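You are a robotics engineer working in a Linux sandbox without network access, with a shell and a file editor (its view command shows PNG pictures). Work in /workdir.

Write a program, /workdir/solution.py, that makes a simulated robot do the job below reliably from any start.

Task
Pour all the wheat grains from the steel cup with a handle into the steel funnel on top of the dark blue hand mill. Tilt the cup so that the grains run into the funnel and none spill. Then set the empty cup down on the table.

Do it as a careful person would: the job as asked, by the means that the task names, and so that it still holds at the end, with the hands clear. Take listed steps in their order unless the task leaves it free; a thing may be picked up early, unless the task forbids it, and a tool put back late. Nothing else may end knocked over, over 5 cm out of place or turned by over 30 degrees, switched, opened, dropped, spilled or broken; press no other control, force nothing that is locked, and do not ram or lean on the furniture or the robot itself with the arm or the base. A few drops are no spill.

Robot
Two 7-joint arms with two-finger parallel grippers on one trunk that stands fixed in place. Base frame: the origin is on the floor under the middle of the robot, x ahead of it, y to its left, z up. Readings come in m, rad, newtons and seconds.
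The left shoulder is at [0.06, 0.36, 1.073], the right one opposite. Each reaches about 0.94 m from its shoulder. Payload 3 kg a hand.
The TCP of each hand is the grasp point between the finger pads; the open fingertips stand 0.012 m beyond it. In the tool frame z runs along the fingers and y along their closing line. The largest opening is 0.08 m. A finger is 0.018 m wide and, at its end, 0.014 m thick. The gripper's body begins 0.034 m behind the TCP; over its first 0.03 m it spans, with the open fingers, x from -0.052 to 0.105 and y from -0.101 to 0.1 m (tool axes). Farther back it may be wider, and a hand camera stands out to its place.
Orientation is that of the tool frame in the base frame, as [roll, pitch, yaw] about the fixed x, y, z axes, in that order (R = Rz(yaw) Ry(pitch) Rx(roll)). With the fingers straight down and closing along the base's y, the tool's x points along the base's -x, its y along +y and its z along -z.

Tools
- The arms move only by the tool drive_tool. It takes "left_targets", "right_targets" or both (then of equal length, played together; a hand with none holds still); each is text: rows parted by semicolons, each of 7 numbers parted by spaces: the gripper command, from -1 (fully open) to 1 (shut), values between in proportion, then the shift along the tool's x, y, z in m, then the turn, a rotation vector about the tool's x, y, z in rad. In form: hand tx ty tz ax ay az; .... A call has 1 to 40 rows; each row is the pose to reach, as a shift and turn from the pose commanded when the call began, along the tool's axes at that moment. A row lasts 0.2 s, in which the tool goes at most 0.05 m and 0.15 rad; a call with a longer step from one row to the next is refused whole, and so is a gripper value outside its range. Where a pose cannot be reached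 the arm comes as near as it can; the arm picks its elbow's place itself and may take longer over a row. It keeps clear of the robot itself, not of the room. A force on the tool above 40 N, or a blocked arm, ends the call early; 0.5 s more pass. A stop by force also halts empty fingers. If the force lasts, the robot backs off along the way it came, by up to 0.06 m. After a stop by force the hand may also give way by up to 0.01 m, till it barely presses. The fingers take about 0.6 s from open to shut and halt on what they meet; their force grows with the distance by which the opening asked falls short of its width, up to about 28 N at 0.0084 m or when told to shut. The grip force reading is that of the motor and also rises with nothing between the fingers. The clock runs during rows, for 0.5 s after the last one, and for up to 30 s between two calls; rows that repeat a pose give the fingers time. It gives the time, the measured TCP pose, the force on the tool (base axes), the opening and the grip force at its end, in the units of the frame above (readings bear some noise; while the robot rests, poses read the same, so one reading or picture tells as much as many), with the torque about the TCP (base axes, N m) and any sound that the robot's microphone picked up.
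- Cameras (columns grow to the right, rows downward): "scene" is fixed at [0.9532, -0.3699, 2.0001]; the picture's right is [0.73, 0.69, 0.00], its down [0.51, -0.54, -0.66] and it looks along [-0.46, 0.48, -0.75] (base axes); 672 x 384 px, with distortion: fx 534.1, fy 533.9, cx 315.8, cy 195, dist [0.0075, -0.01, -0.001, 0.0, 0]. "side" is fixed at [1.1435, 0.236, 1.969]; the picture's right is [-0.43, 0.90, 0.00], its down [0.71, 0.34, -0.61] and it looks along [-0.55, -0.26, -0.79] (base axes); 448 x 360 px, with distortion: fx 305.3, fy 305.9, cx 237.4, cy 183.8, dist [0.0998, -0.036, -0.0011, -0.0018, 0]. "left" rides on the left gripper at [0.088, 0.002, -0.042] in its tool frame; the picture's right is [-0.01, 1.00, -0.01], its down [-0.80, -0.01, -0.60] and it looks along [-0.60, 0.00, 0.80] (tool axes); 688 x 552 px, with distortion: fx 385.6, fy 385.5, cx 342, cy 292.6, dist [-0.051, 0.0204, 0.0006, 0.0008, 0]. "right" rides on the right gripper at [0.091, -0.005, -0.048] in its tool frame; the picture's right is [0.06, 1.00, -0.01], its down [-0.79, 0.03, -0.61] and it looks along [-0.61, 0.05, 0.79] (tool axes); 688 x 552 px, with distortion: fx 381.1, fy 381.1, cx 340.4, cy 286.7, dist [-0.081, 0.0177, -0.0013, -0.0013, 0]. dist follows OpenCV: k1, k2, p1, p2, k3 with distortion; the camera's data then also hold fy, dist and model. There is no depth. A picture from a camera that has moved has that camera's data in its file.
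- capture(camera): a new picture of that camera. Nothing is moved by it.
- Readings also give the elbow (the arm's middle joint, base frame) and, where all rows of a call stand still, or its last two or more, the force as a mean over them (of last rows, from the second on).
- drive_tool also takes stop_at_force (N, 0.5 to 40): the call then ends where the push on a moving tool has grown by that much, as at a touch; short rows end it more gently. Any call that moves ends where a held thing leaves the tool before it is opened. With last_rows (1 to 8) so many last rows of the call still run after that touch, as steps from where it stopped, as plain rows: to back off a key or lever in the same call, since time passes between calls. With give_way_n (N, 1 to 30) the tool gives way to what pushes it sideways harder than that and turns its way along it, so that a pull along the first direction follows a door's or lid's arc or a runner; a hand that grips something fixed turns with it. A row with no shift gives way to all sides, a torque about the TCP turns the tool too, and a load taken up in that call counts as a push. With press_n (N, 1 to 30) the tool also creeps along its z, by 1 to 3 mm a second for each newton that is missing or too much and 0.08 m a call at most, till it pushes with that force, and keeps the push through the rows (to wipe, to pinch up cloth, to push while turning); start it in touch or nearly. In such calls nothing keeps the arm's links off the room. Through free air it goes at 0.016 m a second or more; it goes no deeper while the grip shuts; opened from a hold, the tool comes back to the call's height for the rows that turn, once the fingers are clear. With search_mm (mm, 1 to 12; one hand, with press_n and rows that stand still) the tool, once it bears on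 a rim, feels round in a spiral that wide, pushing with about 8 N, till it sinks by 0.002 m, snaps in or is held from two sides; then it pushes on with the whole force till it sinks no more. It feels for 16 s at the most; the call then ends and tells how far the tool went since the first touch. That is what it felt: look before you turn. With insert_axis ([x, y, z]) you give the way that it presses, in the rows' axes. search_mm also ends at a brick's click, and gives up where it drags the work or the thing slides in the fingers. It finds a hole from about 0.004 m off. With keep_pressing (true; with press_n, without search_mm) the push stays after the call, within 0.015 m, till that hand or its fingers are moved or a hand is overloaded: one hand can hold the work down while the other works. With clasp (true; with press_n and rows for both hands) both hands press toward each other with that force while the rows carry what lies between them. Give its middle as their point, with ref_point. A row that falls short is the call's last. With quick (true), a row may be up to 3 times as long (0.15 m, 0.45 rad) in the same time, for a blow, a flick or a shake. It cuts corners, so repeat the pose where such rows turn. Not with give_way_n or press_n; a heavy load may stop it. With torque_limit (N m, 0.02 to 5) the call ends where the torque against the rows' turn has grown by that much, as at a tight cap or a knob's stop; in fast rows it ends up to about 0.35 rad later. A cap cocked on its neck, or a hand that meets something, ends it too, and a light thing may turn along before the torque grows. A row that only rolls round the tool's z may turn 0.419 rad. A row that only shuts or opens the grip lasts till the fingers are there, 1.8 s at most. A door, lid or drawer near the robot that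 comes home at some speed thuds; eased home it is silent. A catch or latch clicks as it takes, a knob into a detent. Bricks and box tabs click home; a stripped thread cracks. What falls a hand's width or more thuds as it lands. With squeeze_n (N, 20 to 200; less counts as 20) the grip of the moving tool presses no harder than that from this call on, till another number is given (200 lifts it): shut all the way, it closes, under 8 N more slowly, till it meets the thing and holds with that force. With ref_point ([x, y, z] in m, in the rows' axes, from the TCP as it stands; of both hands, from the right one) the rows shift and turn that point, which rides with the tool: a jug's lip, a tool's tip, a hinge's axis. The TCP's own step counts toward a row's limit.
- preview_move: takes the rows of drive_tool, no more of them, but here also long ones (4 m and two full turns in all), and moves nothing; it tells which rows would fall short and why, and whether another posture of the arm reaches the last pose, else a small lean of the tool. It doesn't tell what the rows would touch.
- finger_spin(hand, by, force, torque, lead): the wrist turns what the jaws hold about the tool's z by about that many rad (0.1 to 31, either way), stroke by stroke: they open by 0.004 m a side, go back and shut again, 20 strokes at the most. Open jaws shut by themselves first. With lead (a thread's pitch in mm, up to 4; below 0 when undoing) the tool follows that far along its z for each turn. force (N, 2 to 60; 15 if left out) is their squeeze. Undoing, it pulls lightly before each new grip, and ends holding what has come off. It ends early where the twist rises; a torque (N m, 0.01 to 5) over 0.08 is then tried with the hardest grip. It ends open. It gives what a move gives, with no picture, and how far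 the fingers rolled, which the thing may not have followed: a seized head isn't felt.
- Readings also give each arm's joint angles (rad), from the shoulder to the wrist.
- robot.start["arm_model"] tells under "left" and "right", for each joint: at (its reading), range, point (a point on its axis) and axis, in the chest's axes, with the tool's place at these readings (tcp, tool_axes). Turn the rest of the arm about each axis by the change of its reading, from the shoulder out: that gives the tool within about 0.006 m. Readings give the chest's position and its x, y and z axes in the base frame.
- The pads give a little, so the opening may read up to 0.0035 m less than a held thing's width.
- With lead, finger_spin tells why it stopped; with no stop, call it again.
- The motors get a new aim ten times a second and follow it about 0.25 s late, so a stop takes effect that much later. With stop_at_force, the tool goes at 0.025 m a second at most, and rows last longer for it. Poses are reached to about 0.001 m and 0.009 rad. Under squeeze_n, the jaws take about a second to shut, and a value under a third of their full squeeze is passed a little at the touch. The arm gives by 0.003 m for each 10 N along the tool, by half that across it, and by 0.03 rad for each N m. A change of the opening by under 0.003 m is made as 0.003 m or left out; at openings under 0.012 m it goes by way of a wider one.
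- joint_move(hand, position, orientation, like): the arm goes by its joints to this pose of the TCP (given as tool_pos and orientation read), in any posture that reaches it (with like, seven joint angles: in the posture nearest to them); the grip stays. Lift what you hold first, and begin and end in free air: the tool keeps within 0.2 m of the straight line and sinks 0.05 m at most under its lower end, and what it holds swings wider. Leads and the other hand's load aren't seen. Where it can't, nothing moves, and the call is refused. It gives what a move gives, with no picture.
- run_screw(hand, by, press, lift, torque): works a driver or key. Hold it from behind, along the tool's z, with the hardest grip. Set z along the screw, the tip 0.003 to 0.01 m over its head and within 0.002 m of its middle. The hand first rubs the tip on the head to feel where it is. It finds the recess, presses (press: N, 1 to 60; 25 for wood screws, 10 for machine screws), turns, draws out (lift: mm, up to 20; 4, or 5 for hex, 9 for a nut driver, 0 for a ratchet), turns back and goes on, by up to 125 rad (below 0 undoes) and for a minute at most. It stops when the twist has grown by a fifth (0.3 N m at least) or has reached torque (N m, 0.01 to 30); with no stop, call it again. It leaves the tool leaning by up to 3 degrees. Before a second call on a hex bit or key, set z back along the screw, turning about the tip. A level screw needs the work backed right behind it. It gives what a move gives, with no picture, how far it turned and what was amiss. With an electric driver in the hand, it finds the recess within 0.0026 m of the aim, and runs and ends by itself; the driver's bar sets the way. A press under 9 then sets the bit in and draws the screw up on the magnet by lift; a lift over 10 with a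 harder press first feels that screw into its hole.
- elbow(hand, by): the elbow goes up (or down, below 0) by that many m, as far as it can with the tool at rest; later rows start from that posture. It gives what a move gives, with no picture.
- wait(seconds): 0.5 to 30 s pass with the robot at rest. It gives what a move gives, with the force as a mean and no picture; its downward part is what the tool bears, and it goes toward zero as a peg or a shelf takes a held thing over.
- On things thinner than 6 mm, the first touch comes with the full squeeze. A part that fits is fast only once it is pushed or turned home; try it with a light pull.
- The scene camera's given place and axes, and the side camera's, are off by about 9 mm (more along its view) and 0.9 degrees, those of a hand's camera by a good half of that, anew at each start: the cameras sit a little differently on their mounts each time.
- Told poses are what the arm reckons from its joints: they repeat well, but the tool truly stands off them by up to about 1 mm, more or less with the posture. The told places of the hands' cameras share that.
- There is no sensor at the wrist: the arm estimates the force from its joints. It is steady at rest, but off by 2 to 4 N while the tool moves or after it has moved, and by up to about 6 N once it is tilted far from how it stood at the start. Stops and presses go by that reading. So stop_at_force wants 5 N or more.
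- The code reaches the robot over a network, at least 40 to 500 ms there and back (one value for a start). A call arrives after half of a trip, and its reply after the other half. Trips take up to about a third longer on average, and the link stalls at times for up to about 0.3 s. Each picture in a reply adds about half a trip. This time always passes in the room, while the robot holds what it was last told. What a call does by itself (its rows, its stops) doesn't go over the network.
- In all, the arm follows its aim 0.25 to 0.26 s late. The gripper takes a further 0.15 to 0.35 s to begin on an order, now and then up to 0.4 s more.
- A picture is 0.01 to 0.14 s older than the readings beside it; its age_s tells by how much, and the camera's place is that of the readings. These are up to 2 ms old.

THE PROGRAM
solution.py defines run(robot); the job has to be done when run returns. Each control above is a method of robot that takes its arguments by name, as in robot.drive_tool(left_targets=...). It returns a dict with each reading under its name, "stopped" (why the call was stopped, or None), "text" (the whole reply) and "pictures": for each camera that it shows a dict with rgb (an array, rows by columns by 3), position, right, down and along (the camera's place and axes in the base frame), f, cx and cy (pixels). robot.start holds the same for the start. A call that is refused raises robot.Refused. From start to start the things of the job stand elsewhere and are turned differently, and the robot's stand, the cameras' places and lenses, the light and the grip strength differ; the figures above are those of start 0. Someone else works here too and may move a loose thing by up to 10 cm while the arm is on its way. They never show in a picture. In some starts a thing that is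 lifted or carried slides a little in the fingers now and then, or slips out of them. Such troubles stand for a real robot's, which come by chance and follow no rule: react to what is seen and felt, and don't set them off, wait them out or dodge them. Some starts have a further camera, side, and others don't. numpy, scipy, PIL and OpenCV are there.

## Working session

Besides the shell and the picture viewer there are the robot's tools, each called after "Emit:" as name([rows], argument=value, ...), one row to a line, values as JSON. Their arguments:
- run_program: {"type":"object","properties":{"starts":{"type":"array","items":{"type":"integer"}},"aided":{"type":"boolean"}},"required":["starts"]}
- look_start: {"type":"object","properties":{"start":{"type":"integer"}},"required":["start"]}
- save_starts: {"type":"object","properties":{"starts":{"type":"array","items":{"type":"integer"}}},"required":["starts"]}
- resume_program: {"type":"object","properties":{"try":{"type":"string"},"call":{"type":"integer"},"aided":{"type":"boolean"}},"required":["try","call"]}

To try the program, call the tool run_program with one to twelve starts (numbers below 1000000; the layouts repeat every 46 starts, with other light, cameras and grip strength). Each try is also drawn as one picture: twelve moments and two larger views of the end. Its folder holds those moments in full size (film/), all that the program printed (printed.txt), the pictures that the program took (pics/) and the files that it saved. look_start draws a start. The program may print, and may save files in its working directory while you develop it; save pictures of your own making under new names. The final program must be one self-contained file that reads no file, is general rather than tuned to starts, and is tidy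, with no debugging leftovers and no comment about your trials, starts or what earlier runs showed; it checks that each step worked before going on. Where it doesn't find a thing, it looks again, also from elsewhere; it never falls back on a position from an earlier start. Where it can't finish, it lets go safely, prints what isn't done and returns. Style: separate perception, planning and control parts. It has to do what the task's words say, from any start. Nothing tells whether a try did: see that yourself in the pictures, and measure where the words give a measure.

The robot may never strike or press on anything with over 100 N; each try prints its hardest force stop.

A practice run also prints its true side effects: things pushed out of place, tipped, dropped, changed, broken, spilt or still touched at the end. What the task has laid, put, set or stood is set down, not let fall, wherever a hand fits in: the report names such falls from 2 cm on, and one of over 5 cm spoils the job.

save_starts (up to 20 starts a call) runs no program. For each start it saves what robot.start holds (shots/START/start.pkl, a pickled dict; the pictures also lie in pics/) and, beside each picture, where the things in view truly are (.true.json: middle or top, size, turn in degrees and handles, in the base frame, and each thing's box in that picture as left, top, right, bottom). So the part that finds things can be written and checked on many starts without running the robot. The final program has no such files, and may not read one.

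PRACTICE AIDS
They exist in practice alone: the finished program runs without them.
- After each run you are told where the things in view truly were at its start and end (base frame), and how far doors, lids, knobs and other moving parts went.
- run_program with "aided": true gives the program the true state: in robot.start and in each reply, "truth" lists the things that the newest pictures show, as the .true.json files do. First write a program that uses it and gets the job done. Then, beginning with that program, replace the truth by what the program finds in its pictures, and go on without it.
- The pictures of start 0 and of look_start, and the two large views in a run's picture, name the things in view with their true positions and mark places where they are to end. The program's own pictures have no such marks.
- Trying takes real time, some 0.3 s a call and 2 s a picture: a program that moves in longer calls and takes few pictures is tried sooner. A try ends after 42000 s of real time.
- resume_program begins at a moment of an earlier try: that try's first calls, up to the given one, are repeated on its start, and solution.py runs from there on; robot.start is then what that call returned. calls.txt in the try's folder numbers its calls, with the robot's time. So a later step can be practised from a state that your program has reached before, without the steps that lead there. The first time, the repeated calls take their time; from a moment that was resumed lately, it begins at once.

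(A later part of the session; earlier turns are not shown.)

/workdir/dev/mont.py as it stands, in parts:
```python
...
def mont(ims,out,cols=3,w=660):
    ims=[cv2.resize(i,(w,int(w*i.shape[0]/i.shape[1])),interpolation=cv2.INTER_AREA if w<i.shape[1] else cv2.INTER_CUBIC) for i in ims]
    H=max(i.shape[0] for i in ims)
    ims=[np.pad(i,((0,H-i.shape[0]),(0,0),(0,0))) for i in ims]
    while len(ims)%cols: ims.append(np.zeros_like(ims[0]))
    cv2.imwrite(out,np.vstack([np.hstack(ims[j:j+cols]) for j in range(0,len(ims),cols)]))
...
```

View /workdir/viz/m.png

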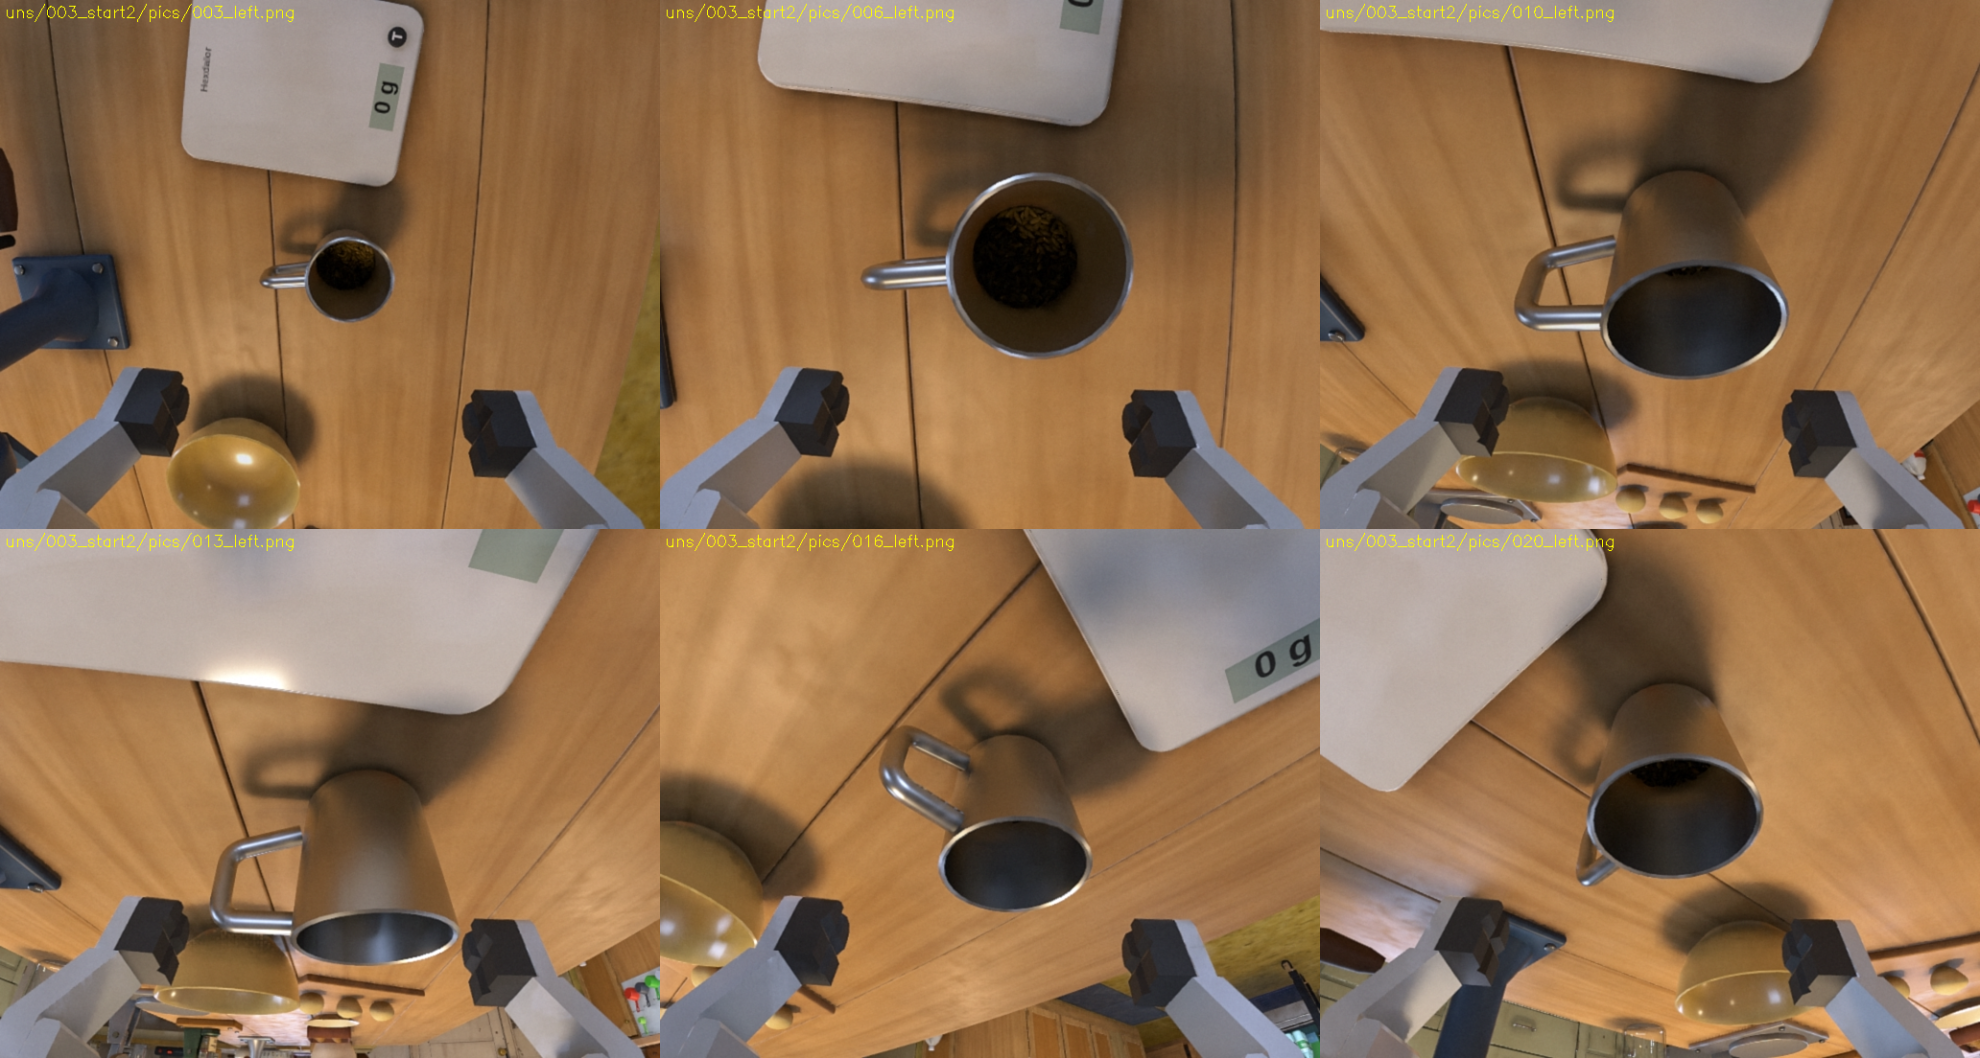

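```bash
cd /workdir; cat > dev/cam.py <<'E'
import numpy as np, cv2, json
class Cam:
    def __init__(s,c):
        s.p=np.array(c['position'],float); R=np.array([c['right'],c['down'],c['along']],float)
        U,_,V=np.linalg.svd(R); s.R=U@V
        s.K=np.array([[c['f'],0,c['cx']],[0,c.get('fy',c['f']),c['cy']],[0,0,1.]]); s.d=np.array(c.get('dist',np.zeros(5)),float); s.rgb=c.get('rgb')
    def proj(s,P):
        P=np.asarray(P,float); sh=P.shape[:-1]
        q=(P.reshape(-1,3)-s.p)@s.R.T
        x,y=q[:,0]/q[:,2],q[:,1]/q[:,2]; r2=x*x+y*y; k1,k2,p1,p2,k3=s.d
        g=1+r2*(k1+r2*(k2+r2*k3))
        u=x*g+2*p1*x*y+p2*(r2+2*x*x); v=y*g+p1*(r2+2*y*y)+2*p2*x*y
        return np.stack([u*s.K[0,0]+s.K[0,2],v*s.K[1,1]+s.K[1,2]],-1).reshape(*sh,2)
    def ray(s,uv):
        n=cv2.undistortPoints(np.asarray(uv,float).reshape(-1,1,2),s.K,s.d).reshape(-1,2)
        d=np.c_[n,np.ones(len(n))]@s.R; return d/np.linalg.norm(d,axis=1,keepdims=True)
    def sample(s,P):
        uv=s.proj(P).astype(np.float32); return cv2.remap(s.rgb,uv[...,0],uv[...,1],cv2.INTER_CUBIC)
def load(png):
    c=json.load(open(png[:-4]+'.json')); c['rgb']=cv2.imread(png)[:,:,::-1].copy(); return c
E
cat > dev/geo.py <<'E'
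import sys; sys.path.insert(0,'dev')
from cam import *; from mont import mont
from scipy.optimize import least_squares
cams=[Cam(load(f'runs/003_start2/pics/0{n}_left.png')) for n in ['03','06','10','13','16','20']]
k=688/660
# outer extents of rim (left, right, top, bottom) in montage px
box=[(305,395,235,322),(946-660,1133-660,172,359),(1601-1320,1788-1320,259,380),(292,459,910-529,965-529),(938-660,1092-660,817-529,912-529),(1587-1320,1764-1320,754-529,879-529)]
a=np.linspace(0,2*np.pi,200)
def res(x):
    P=np.c_[x[0]+x[3]*np.cos(a),x[1]+x[3]*np.sin(a),np.full(200,x[2])]
    o=[]
    for c,b in zip(cams,box):
        uv=c.proj(P); w=x[4]*c.K[0,0]/np.linalg.norm(c.p-x[:3])
        o+=list(np.array([uv[:,0].min()-w,uv[:,0].max()+w,uv[:,1].min()-w,uv[:,1].max()+w])-np.array(b)*k)
    return np.array(o)
s=least_squares(res,[0.62,0.18,0.94,0.04,0.001]); print(s.x,s.fun.round(1).reshape(-1,4))
x=s.x; yaw=np.radians(-86); u=np.array([np.cos(yaw),np.sin(yaw),0])
ims=[]
for c in [cams[2],cams[3],cams[4]]:
    S,Z=np.meshgrid(np.arange(-0.05,0.1,0.00025),np.arange(0.96,0.84,-0.00025))
    P=np.array([x[0],x[1],0])+S[...,None]*u+Z[...,None]*np.array([0,0,1])
    im=c.sample(P)[:,:,::-1].copy(); im[::40,::2]=(0,255,0); im[::2,::40]=(0,255,0); ims.append(im)
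for c in [cams[0],cams[1],cams[2]]:
    S,Z=np.meshgrid(np.arange(-0.05,0.1,0.00025),np.arange(0.06,-0.06,-0.00025))
    P=np.array([x[0],x[1],0.925])+S[...,None]*u+Z[...,None]*np.cross([0,0,1],u)
    im=c.sample(P)[:,:,::-1].copy(); im[::40,::2]=(0,255,0); im[::2,::40]=(0,255,0); ims.append(im)
mont(ims,'viz/m.png',3,600)
E
python3 dev/geo.py
```

```text
[ 6.14925289e-01  1.80247585e-01  9.39716075e-01  4.18797880e-02
 -3.83902905e-04] [[-1.8 -0.7  1.1  1. ]
 [ 1.3  1.   5.5  4.2]
 [-0.6  1.1  1.7 -1.2]
 [-2.   1.8 -4.3 -3.5]
 [ 5.7  7.  -0.5 -0. ]
 [-2.3 -3.4  4.7  2.7]]
```

View /workdir/viz/m.png

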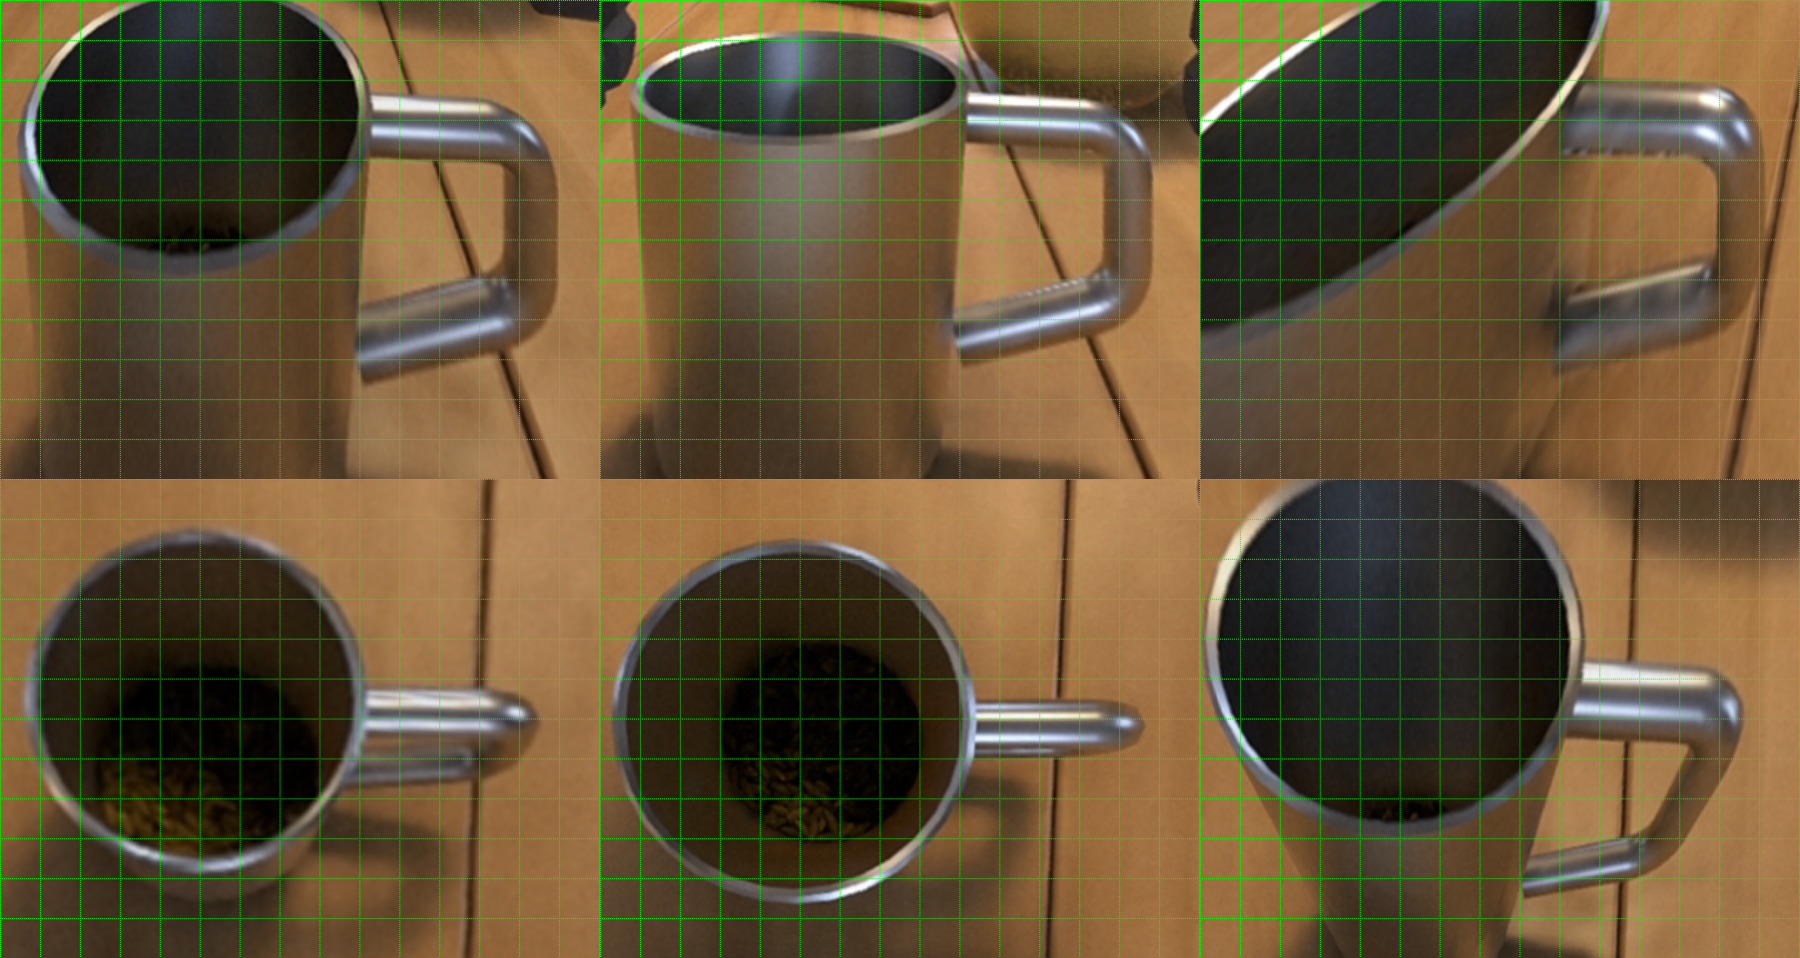

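```bash
cd /workdir; cat > dev/kin.py <<'E'
import numpy as np, cv2, pickle, os, time
from scipy.spatial.transform import Rotation as Rot
def frame(R=None,p=None):
    T=np.eye(4)
    if R is not None: T[:3,:3]=R
    if p is not None: T[:3,3]=p
    return T
def shift(*p): return frame(p=p)
def turn(ax,a): return frame(Rot.from_euler(ax,a).as_matrix())
inv=np.linalg.inv
def pose_of(r,h): return frame(Rot.from_euler('xyz',r[h+'_orientation']).as_matrix(),r[h+'_tool_pos'])
def between(A,B,n):
    w=Rot.from_matrix(A[:3,:3].T@B[:3,:3]).as_rotvec()
    return [frame(A[:3,:3]@Rot.from_rotvec(w*k/n).as_matrix(),A[:3,3]+(B[:3,3]-A[:3,3])*k/n) for k in range(1,n+1)]
class Arm:
    def __init__(s,start,h):
        m=start['arm_model'][h]; c=np.array(start['chest position'])
        s.at=np.array(m['at']); s.lo,s.hi=np.array(m['range']).T
        s.pt=np.array(m['point'])+c; ax=np.array(m['axis']); s.ax=ax/np.linalg.norm(ax,axis=1,keepdims=True)
        s.tool=frame(Rot.from_matrix(np.array(m['tool_axes']).T).as_matrix(),np.array(m['tcp'])+c)
        s.K=np.array([np.cross(np.eye(3),a) for a in s.ax]); s.K2=s.K@s.K
    def fk(s,q):
        q=np.atleast_2d(q); n=len(q); d=q-s.at
        R=np.tile(np.eye(3),(n,1,1)); t=np.zeros((n,3)); P=np.empty((n,7,3)); A=np.empty((n,7,3))
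        for i in range(7):
            P[:,i]=R@s.pt[i]+t; A[:,i]=R@s.ax[i]
            R=R@(np.eye(3)+np.sin(d[:,i])[:,None,None]*s.K[i]+(1-np.cos(d[:,i]))[:,None,None]*s.K2[i])
            t=P[:,i]-R@s.pt[i]
        T=np.tile(np.eye(4),(n,1,1)); T[:,:3,:3]=R; T[:,:3,3]=t
        return T@s.tool,P,A
    def ik(s,G,q,iters=6):
        q=q.copy(); mid=(s.lo+s.hi)/2; half=(s.hi-s.lo)/2
        for it in range(iters+1):
            T,P,A=s.fk(q)
            e=np.c_[G[:,:3,3]-T[:,:3,3],0.25*Rot.from_matrix(G[:,:3,:3]@T[:,:3,:3].transpose(0,2,1)).as_rotvec()]
            if it==iters: break
            J=np.concatenate([np.cross(A,T[:,None,:3,3]-P),0.25*A],2).transpose(0,2,1)
            x=(q-mid)/half; z=-(0.05*x+0.25*x**7)*(it<iters-2)
            y=np.linalg.solve(J@J.transpose(0,2,1)+2e-4*np.eye(6),(e-(J@z[...,None])[...,0])[...,None])
            dq=(J.transpose(0,2,1)@y)[...,0]+z
            dq*=np.minimum(1,0.4/np.maximum(1e-9,np.abs(dq).max(1,keepdims=True)))
            q=np.clip(q+dq,s.lo,s.hi)
        return q,np.linalg.norm(e,axis=1),P,A
def grasp(pitch,r=0.073,u=-0.018):
    c,s=np.cos(pitch),np.sin(pitch)
    return frame(np.array([[-s,0,c],[0,1,0],[-c,0,-s]]).T,[r,0,u])
def cup_truth(t):
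    y=np.radians(t['yaw']); c=np.array(t['centre'])
    return shift(c[0]-0.0235*np.cos(y),c[1]-0.0235*np.sin(y),t['foot_top_z'][1])@turn('z',y)
def pour_pose(hop,th,psi,lam):
    d=np.degrees(th)
    back=np.interp(d,[0,40,70,100,130],[0.05,0.035,0.028,0.02,0.015]); h=np.interp(d,[0,30,50,70,90,130],[0.11,0.09,0.062,0.042,0.03,0.035])
    return shift(*hop)@turn('z',psi)@shift(-back,0,h)@turn('y',th)@shift(-0.04,0,0)@turn('z',-lam)
def path(cup,hop,pitch,lam,psi,swing,tmax=125):
    G=grasp(pitch)
    ths=np.radians(np.linspace(0,tmax,11))
    pour=[pour_pose(hop,t,psi+swing*(min(1,t/np.radians(80))-1),lam) for t in ths]
    up=shift(0,0,pour[0][2,3]-cup[2,3])@cup
    return np.array([cup@G@shift(0,0,-0.07)]+[c@G for c in [cup]+between(cup,up,4)+between(up,pour[0],6)+pour[1:]])
def follow(arm,paths):
    n=len(paths); best=None
    for q7 in [-3,-1.5,1.5]:
        q0=np.tile([0,0.3,0,1.8,0,0.6,q7],(n,1)); q,e,P,A=arm.ik(paths[:,0],q0,30)
        sc=np.minimum(q-arm.lo,arm.hi-q).min(1)-100*e
        if best is None: best=(q,sc)
        else: m=sc>best[1]+0.05; best[0][m]=q[m]; best[1][m]=sc[m]
    q=best[0]; Q=[];E=[];W=[]
    for k in range(paths.shape[1]):
        q,e,P,A=arm.ik(paths[:,k],q,6); Q.append(q);E.append(e);W.append(P[:,5])
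    Q=np.array(Q).transpose(1,0,2); E=np.array(E).T
    M=np.minimum(Q-arm.lo,arm.hi-Q).min(2)-30*E
    return Q,M,np.array(W).transpose(1,0,2)
E
cat > dev/reach.py <<'E'
import sys,json,itertools; sys.path.insert(0,'dev')
from kin import *
for i in range(34):
    s=pickle.load(open(f'shots/{i}/start.pkl','rb'))
    T={t['name']:t for t in json.load(open(f'shots/{i}/pics/000_left.true.json'))['things']}
    cup=cup_truth(T['cup of wheat']); h=T["grain mill's hopper"]; hop=np.r_[h['centre'][:2],h['foot_top_z'][1]]
    print(i,cup[:2,3].round(2),T['cup of wheat']['yaw'],hop[:2],end=' ')
    for hand,sg in [('left',1),('right',-1)]:
        arm=Arm(s,hand); b=np.arctan2(*(hop-arm.pt[0])[1::-1])
        C=list(itertools.product([40,55],[-110,-130],[50,80,110,140],[0,30,60]))
        paths=np.array([path(cup,hop,np.radians(p),sg*np.radians(l),b+sg*np.radians(ps),sg*np.radians(sw)) for p,l,ps,sw in C])
        Q,M,W=follow(arm,paths)
        sc=M.min(1); k=sc.argmax()
        print(hand[0],'grasp %.2f all %.2f'%(M[:,:2].min(1).max(),sc[k]),C[k] if sc[k]>0 else '',(sc>0.1).sum(),'dq %.2f'%np.abs(np.diff(Q[k],axis=0)).max(),end=' | ')
    print()
E
time python3 dev/reach.py
```

```text
0 [0.78 0.23] -48.0 [ 0.749 -0.159] l grasp -3.02 all -5.26  0 dq 0.42 | r grasp -4.57 all -9.74  0 dq 0.76 | 
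1 [0.8  0.37] -145.0 [ 0.706 -0.183] l grasp 0.94 all 0.86 (55, -110, 80, 0) 12 dq 0.27 | r grasp -1.60 all -2.50  0 dq 0.42 | 
2 [0.62 0.18] -86.0 [ 0.67  -0.148] l grasp 1.13 all -0.25  0 dq 0.75 | r grasp 0.87 all -9.20  0 dq 0.55 | 
3 [0.67 0.21] 67.0 [ 0.753 -0.345] l grasp 1.12 all -13.48  0 dq 0.79 | r grasp -6.43 all -8.81  0 dq 0.75 | 
4 [0.75 0.23] -15.0 [ 0.611 -0.264] l grasp -3.38 all -5.51  0 dq 0.44 | r grasp -7.03 all -9.57  0 dq 0.90 | 
5 [0.69 0.1 ] -44.0 [ 0.735 -0.132] l grasp -2.63 all -5.12  0 dq 0.49 | r grasp -1.08 all -12.14  0 dq 0.45 | 
6 [0.85 0.32] -62.0 [ 0.717 -0.139] l grasp -3.18 all -5.52  0 dq 0.64 | r grasp -5.99 all -9.67  0 dq 0.72 | 
7 [0.78 0.38] -66.0 [ 0.715 -0.257] l grasp -0.81 all -3.72  0 dq 0.73 | r grasp -4.79 all -10.61  0 dq 0.95 | 
8 [0.67 0.23] 76.0 [ 0.667 -0.213] l grasp 1.16 all -10.51  0 dq 0.47 | r grasp -6.05 all -8.25  0 dq 0.68 | 
9 [0.67 0.12] 9.0 [ 0.666 -0.1  ] l grasp -1.66 all -6.96  0 dq 0.69 | r grasp -4.61 all -7.40  0 dq 0.86 | 
10 [ 0.84 -0.04] -175.0 [ 0.691 -0.177] l grasp 0.91 all 0.76 (40, -110, 80, 0) 8 dq 0.35 | r grasp 0.88 all 0.88 (55, -130, 80, 0) 26 dq 0.36 | 
11 [0.39 0.17] -156.0 [ 0.661 -0.249] l grasp 0.12 all 0.12 (40, -110, 80, 0) 7 dq 0.43 | r grasp 0.58 all 0.58 (55, -110, 80, 0) 30 dq 0.77 | 
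12 [0.67 0.12] 118.0 [ 0.651 -0.207] l grasp 0.70 all -10.41  0 dq 0.25 | r grasp -0.82 all -3.75  0 dq 0.49 | 
13 [0.76 0.19] 120.0 [ 0.728 -0.211] l grasp 0.98 all -11.23  0 dq 0.23 | r grasp -3.68 all -6.30  0 dq 0.71 | 
14 [0.53 0.44] 130.0 [ 0.673 -0.18 ] l grasp 0.46 all -10.20  0 dq 0.36 | r grasp -5.68 all -8.14  0 dq 1.14 | 
15 [0.47 0.51] 52.0 [ 0.7   -0.087] l grasp 1.15 all -6.59  0 dq 0.70 | r grasp -10.82 all -12.75  0 dq 0.79 | 
16 [0.6  0.41] -97.0 [ 0.643 -0.243] l grasp 0.86 all 0.86 (40, -130, 80, 0) 14 dq 0.26 | r grasp 0.32 all -1.87  0 dq 0.85 | 
17 [ 0.81 -0.03] -65.0 [ 0.637 -0.264] l grasp -5.74 all -7.78  0 dq 0.42 | r grasp -0.98 all -8.74  0 dq 1.49 | 
18 [0.74 0.25] 126.0 [ 0.693 -0.184] l grasp 0.87 all -10.44  0 dq 0.25 | r grasp -3.94 all -6.03  0 dq 1.01 | 
19 [0.63 0.29] 153.0 [ 0.664 -0.155] l grasp 0.36 all -10.19  0 dq 0.59 | r grasp -0.52 all -3.11  0 dq 0.70 | 
20 [0.77 0.19] -92.0 [ 0.733 -0.075] l grasp 0.18 all -2.65  0 dq 0.56 | r grasp 0.55 all -9.74  0 dq 0.55 | 
21 [0.7  0.36] 115.0 [ 0.677 -0.178] l grasp 1.01 all -10.42  0 dq 0.29 | r grasp -6.57 all -8.90  0 dq 0.66 | 
22 [0.54 0.32] 81.0 [ 0.73  -0.154] l grasp 0.91 all -10.62  0 dq 0.34 | r grasp -6.80 all -9.17  0 dq 1.09 | 
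23 [0.73 0.4 ] -37.0 [ 0.711 -0.083] l grasp -1.49 all -3.90  0 dq 0.50 | r grasp -6.73 all -11.91  0 dq 0.87 | 
24 [0.71 0.16] -138.0 [ 0.686 -0.085] l grasp 1.06 all 1.06 (55, -130, 80, 0) 16 dq 0.29 | r grasp 0.79 all 0.65 (55, -130, 80, 0) 28 dq 0.31 | 
25 [0.69 0.46] 79.0 [ 0.726 -0.086] l grasp 0.95 all -10.16  0 dq 0.61 | r grasp -10.83 all -12.35  0 dq 0.72 | 
26 [0.86 0.25] 138.0 [ 0.715 -0.265] l grasp 0.81 all -11.89  0 dq 0.27 | r grasp -4.49 all -6.61  0 dq 0.71 | 
27 [0.64 0.26] 104.0 [ 0.741 -0.16 ] l grasp 0.87 all -10.86  0 dq 0.30 | r grasp -4.58 all -6.76  0 dq 0.53 | 
28 [0.74 0.31] -8.0 [ 0.734 -0.096] l grasp -2.73 all -4.84  0 dq 0.50 | r grasp -8.26 all -10.72  0 dq 0.86 | 
29 [ 0.66 -0.03] -100.0 [ 0.684 -0.214] l grasp -0.59 all -3.62  0 dq 0.37 | r grasp 0.91 all -9.45  0 dq 0.28 | 
30 [0.7  0.32] -17.0 [ 0.714 -0.101] l grasp -1.75 all -4.28  0 dq 0.40 | r grasp -6.74 all -11.14  0 dq 1.33 | 
31 [0.73 0.22] 85.0 [ 0.732 -0.082] l grasp 1.05 all -10.44  0 dq 0.56 | r grasp -6.47 all -8.74  0 dq 0.78 | 
32 [0.8  0.19] -36.0 [ 0.675 -0.19 ] l grasp -4.12 all -5.97  0 dq 0.60 | r grasp -5.88 all -10.17  0 dq 1.17 | 
33 [0.77 0.04] 150.0 [ 0.747 -0.068] l grasp 0.68 all 0.59 (55, -110, 80, 0) 22 dq 0.32 | r grasp 0.93 all 0.21 (40, -110, 80, 0) 10 dq 0.48 | 
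real	0m8.053s
user	0m8.008s
sys	0m0.128s
```

```bash
cd /workdir; cat > dev/drv.py <<'E'
class Hand:
    def __init__(s,robot,h):
        s.r=robot; s.h=h; s.last=robot.start; s.cmd=pose_of(s.last,h); s.g=-1
    def go(s,poses,step=0.04,rot=0.12,**kw):
        L=[]; A=s.cmd
        for B in poses:
            n=int(max(1,np.ceil(np.linalg.norm(B[:3,3]-A[:3,3])/step),np.ceil(Rot.from_matrix(A[:3,:3].T@B[:3,:3]).magnitude()/rot)))
            L+=between(A,B,n); A=B
        for i in range(0,len(L),40):
            D=inv(s.cmd)@np.array(L[i:i+40])
            rows='; '.join(' '.join('%.5f'%v for v in [s.g,*d[:3,3],*Rot.from_matrix(d[:3,:3]).as_rotvec()]) for d in D)
            s.last=r=s.r.drive_tool(**{s.h+'_targets':rows},**kw)
            s.cmd=L[i:i+40][-1]; M=pose_of(r,s.h); E=inv(s.cmd)@M
            ex={k:v for k,v in r.items() if not k.startswith(('left_','right_','chest')) and k not in('text','truth','pictures') and 'allow' not in k}
            print(s.h,'err',(E[:3,3]*1000).round(1),round(Rot.from_matrix(E[:3,:3]).magnitude(),3),'gap',r[s.h+'_finger_gap'],r[s.h+'_finger_force'],'F',r[s.h+'_contact_force'],r[s.h+'_ft_torque'],r[s.h+'_joint angles'],ex)
            if r['stopped'] or np.linalg.norm(E[:3,3])>0.01: s.cmd=M; break
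        return s.last
def snap(robot,tag,cams):
    for c in cams:
        k=robot.capture(camera=c)
        cv2.imwrite(f'{tag}_{c}.png',k['pictures'][c]['rgb'][:,:,::-1])
    print(tag,[(t['name'],t['centre'],t.get('yaw'),t.get('tilt'),{a:b for a,b in t.items() if a not in('name','centre','yaw','tilt','size','box')}) for t in k['truth'] if 'wheat' in t['name'] or 'hopper' in t['name']])
E
cat dev/kin.py dev/drv.py > solution.py; cat >> solution.py <<'E'
def run(robot):
    s=robot.start
    T={t['name']:t for t in s['truth']}
    cup=cup_truth(T['cup of wheat']); h=T["grain mill's hopper"]; hop=np.r_[h['centre'][:2],h['foot_top_z'][1]]
    arm=Arm(s,'left'); H=Hand(robot,'left'); b=np.arctan2(*(hop-arm.pt[0])[1::-1])
    pitch,lam,psi=np.radians(45),np.radians(-115),b+np.radians(80)
    P=path(cup,hop,pitch,lam,psi,0); Q,M,W=follow(arm,P[None]); print(M.round(2),Q[0,[0,1,11,-1]].round(2))
    A=shift(0,0,0.12)@P[0]
    r=robot.joint_move(hand='left',position=A[:3,3].tolist(),orientation=Rot.from_matrix(A[:3,:3]).as_euler('xyz').tolist(),like=Q[0,0].tolist())
    print(r['text']); H.cmd=A
    H.go([P[0]]); snap(robot,'a0',['left'])
    k=robot.capture(camera='left'); cup=cup_truth([t for t in k['truth'] if 'wheat' in t['name']][0])
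    P=path(cup,hop,pitch,lam,psi,0); G=grasp(pitch)
    H.g=-0.2; H.go(P[:2],0.02); snap(robot,'a1',['left'])
    H.g=1; H.go([P[1]]*4); snap(robot,'a2',['left'])
    H.go([shift(0,0,0.03)@P[1]],0.01); snap(robot,'a3',['left'])
    H.go(P[2:12],0.03); snap(robot,'a4',['left','right'])
    prev=0
    for th in [40,60,70,80,85,90,95,100,105,110,115,125]:
        H.go([pour_pose(hop,np.radians(t),psi,lam)@G for t in np.arange(prev+5,th+1,5)],0.02,0.1 if th<=40 else 0.03); prev=th
        robot.wait(seconds=1)
        snap(robot,'p%03d'%th,['right','side','left'])
    H.go(P[::-1][:-2],0.04); snap(robot,'z0',['left'])
    H.go([shift(0,0,0.015)@P[1]])
    H.go([shift(0,0,-0.01)@P[1]],0.003,stop_at_force=6); snap(robot,'z1',['left'])
    H.g=-0.2; H.go([H.cmd]*3); H.go([H.cmd@shift(0,0,-0.1)]); snap(robot,'z2',['left'])
E
```

```text
(no output)
```

Emit:
run_program(starts=[24,1], aided=true)

```text
start 24: the program ran to its end; ended at 78 s after 82 calls; force stops 0; side effects: none; picture: runs/004_start24/film.png
truly, at the start (base frame, m): cup of wheat middle [0.694, 0.148, 0.901], turned -138.0 degrees; grain mill's hopper middle [0.686, -0.085, 1.176], turned 1.0 degrees
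truly, at the end (base frame, m): cup of wheat middle [0.695, 0.149, 0.901], turned -138.0 degrees; grain mill's hopper middle [0.686, -0.085, 1.176], turned 1.0 degrees; grain mill crank middle [0.6, -0.087, 1.026], turned to 0.0 degrees (shut 0.0, open 360.0); grain mill crank grip middle [0.546, -0.089, 0.928], turned to 0.0 degrees (shut 0.0, open 360.0); kitchen scale middle [0.49, 0.149, 0.867], turned -136.0 degrees; burr screw middle [0.799, -0.083, 1.068], turned to 0.0 degrees (shut 0.0, open 90.0); kitchen scale tare button middle [0.391, 0.172, 0.877], slid to -0.0 (shut 0.0, open 0.002); yellow bowl middle [0.833, 0.3, 0.894], turned 53.0 degrees
truly, parts that move: grain mill crank turns from 0 (shut) to 360 (open) degrees: 0 at the start, 0 to 0 on the way, 0 at the end; burr screw turns from 0 (shut) to 90 (open) degrees: 0 at the start, 0 to 0 on the way, 0 at the end; grain mill crank grip turns from 0 (shut) to 360 (open) degrees: 0 at the start, 0 to 0 on the way, 0 at the end; kitchen scale tare button slides from 0 (shut) to 2 (open) mm: -0 at the start, -0 to -0 on the way, -0 at the end
 [-0.567, 1.492, 1.939, 1.681, -0.387, 0.604, -1.922] {'stopped': None, 'time_s': 55.4}
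p115 [('cup of wheat', [0.64, -0.096, 1.322], 116.0, 118, {'foot_top_z': [1.25, 1.394]}), ("grain mill's hopper", [0.686, -0.085, 1.176], 1.0, 0, {'foot_top_z': [1.13, 1.222]})]
left err [-0.1 -0.1  0.4] 0.003 gap 0.0118 27.0 F [-2.0, 1.9, -0.5] [-0.21, 0.16, 0.09] [-0.586, 1.515, 1.925, 1.714, -0.178, 0.517, -2.005] {'stopped': None, 'time_s': 59.3}
p125 [('cup of wheat', [0.649, -0.087, 1.327], 113.0, 128, {'foot_top_z': [1.255, 1.398]}), ("grain mill's hopper", [0.686, -0.085, 1.176], 1.0, 0, {'foot_top_z': [1.13, 1.222]})]
left err [-0.7  0.  -0.1] 0.006 gap 0.0118 26.7 F [-1.7, -0.4, 1.7] [-0.24, 0.44, 0.1] [-0.463, 0.431, 1.182, 1.868, -1.262, 1.292, -1.23] {'stopped': None, 'time_s': 70.3}
left err [-0.3 -0.3 -0.5] 0.002 gap 0.0118 26.9 F [0.2, 0.4, 0.9] [-0.24, 0.59, 0.19] [-0.384, 0.513, 1.086, 1.911, -1.36, 1.264, -1.122] {'stopped': None, 'time_s': 71.3}
z0 [('cup of wheat', [0.69, 0.145, 0.99], -138.0, 10, {'foot_top_z': [0.936, 1.043]}), ("grain mill's hopper", [0.686, -0.085, 1.176], 1.0, 0, {'foot_top_z': [1.13, 1.222]})]
left err [ 0.4 -0.3 -0.4] 0.004 gap 0.0118 27.1 F [-0.3, -0.4, 1.1] [-0.15, 0.48, 0.21] [-0.302, 0.646, 0.983, 1.93, -1.499, 1.246, -0.991] {'stopped': None, 'time_s': 72.9}
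left err [ 6.6  0.4 -6.4] 0.004 gap 0.0118 27.2 F [0.3, -0.1, 1.8] [-0.31, 0.53, 0.14] [-0.279, 0.672, 0.955, 1.925, -1.522, 1.243, -0.967] {'stopped': "stopped in row 8 (left hand): the force on the tool changed by as much as was asked; the commanded pose now lies on the row's line, as far along as the tool got", 'time_s': 75.0, 'stopped in row 8 (left hand)': "the force on the tool changed by as much as was asked; the commanded pose now lies on the row's line, as far along as the tool got"}
z1 [('cup of wheat', [0.695, 0.148, 0.901], -138.0, 1, {'foot_top_z': [0.858, 0.944]}), ("grain mill's hopper", [0.686, -0.085, 1.176], 1.0, 0, {'foot_top_z': [1.13, 1.222]})]
left err [0. 0. 0.] 0.0 gap 0.0477 0.0 F [0.4, 0.3, 1.9] [-0.28, 0.5, 0.15] [-0.279, 0.672, 0.955, 1.925, -1.522, 1.243, -0.967] {'stopped': None, 'time_s': 76.9}
left err [ 0.5 -0.5 -0.9] 0.001 gap 0.0477 0.0 F [-1.1, -0.5, 2.8] [-0.2, 0.38, 0.05] [-0.286, 0.522, 1.096, 1.97, -1.347, 1.325, -0.993] {'stopped': None, 'time_s': 78.2}
z2 [('cup of wheat', [0.695, 0.149, 0.901], -138.0, 0, {'foot_top_z': [0.858, 0.944]}), ("grain mill's hopper", [0.686, -0.085, 1.176], 1.0, 0, {'foot_top_z': [1.13, 1.222]})]

start 1: the program ran to its end; ended at 82 s after 82 calls; force stops 1, the hardest at 40 N; side effects: none; picture: runs/004_start1/film.png
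truly, at the start (base frame, m): cup of wheat middle [0.784, 0.361, 0.899], turned -145.0 degrees; grain mill's hopper middle [0.706, -0.183, 1.175], turned -6.0 degrees
truly, at the end (base frame, m): cup of wheat middle [0.822, 0.383, 0.899], turned -149.0 degrees; grain mill's hopper middle [0.706, -0.183, 1.175], turned -6.0 degrees; kitchen scale middle [0.589, 0.118, 0.866], turned -133.0 degrees; kitchen scale tare button middle [0.489, 0.136, 0.876], slid to -0.0 (shut 0.0, open 0.002); yellow bowl middle [0.964, 0.285, 0.892], turned -58.0 degrees
truly, parts that move: kitchen scale tare button slides from 0 (shut) to 2 (open) mm: -0 at the start, -0 to -0 on the way, -0 at the end; grain mill crank turns from 0 (shut) to 360 (open) degrees: 0 at the start, 0 to 0 on the way, 0 at the end; burr screw turns from 0 (shut) to 90 (open) degrees: 0 at the start, 0 to 0 on the way, 0 at the end; grain mill crank grip turns from 0 (shut) to 360 (open) degrees: 0 at the start, 0 to 0 on the way, 0 at the end
oot_top_z': [0.857, 0.942]}), ("grain mill's hopper", [0.706, -0.183, 1.175], -6.0, 0, {'foot_top_z': [1.129, 1.221]})]
left err [ 0.8 -1.  -0.6] 0.002 gap 0.0 23.1 F [-3.1, 1.0, -0.2] [-0.18, -0.07, -0.29] [-0.344, 0.086, 0.501, 1.669, -0.724, 0.902, -2.07] {'stopped': None, 'time_s': 72.2}
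left err [-0.3  0.3  0.1] 0.003 gap 0.0 22.6 F [-2.1, -0.1, 0.7] [-0.26, 0.17, 0.01] [-0.34, 0.321, 0.456, 1.962, -1.299, 0.611, -1.459] {'stopped': None, 'time_s': 74.4}
z0 [('cup of wheat', [0.781, 0.357, 0.899], -145.0, 0, {'foot_top_z': [0.857, 0.942]}), ("grain mill's hopper", [0.706, -0.183, 1.175], -6.0, 0, {'foot_top_z': [1.129, 1.221]})]
left err [ 6.9 -0.2 -6.8] 0.002 gap 0.0 22.7 F [-2.7, 0.1, 0.6] [-0.08, 0.02, -0.12] [-0.312, 0.449, 0.424, 1.948, -1.497, 0.604, -1.271] {'stopped': 'stopped in row 3 (left hand): the force on the tool passed its limit at 40 N (the readings are from after the stop); the commanded pose is now the measured one', 'time_s': 75.9, 'stops so far': '1, the hardest at 40 N', 'stopped in row 3 (left hand)': 'the force on the tool passed its limit at 40 N (the readings are from after the stop); the commanded pose is now the measured one'}
left err [ 2.2  0.5 -3.3] 0.002 gap 0.0 22.6 F [-2.2, -0.9, 0.6] [-0.19, 0.04, 0.15] [-0.288, 0.506, 0.398, 1.936, -1.571, 0.6, -1.197] {'stopped': "stopped in row 12 (left hand): the force on the tool changed by as much as was asked; the commanded pose now lies on the row's line, as far along as the tool got", 'time_s': 79.2, 'stops so far': '1, the hardest at 40 N', 'stopped in row 12 (left hand)': "the force on the tool changed by as much as was asked; the commanded pose now lies on the row's line, as far along as the tool got"}
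z1 [('cup of wheat', [0.797, 0.365, 0.897], -152.0, 30, {'foot_top_z': [0.826, 0.969]}), ("grain mill's hopper", [0.706, -0.183, 1.175], -6.0, 0, {'foot_top_z': [1.129, 1.221]})]
left err [-0.  -0.1 -0. ] 0.0 gap 0.0475 0.0 F [-1.7, -0.4, -0.2] [-0.18, 0.03, 0.16] [-0.288, 0.504, 0.398, 1.936, -1.571, 0.6, -1.197] {'stopped': None, 'time_s': 80.9, 'stops so far': '1, the hardest at 40 N'}
left err [ 0.2 -0.   0.7] 0.0 gap 0.0475 0.0 F [-2.8, 1.1, -0.7] [-0.33, -0.24, 0.02] [-0.288, 0.234, 0.469, 2.14, -1.381, 0.618, -1.267] {'stopped': None, 'time_s': 82.1, 'stops so far': '1, the hardest at 40 N'}
z2 [('cup of wheat', [0.822, 0.383, 0.899], -149.0, 0, {'foot_top_z': [0.857, 0.942]}), ("grain mill's hopper", [0.706, -0.183, 1.175], -6.0, 0, {'foot_top_z': [1.129, 1.221]})]
```

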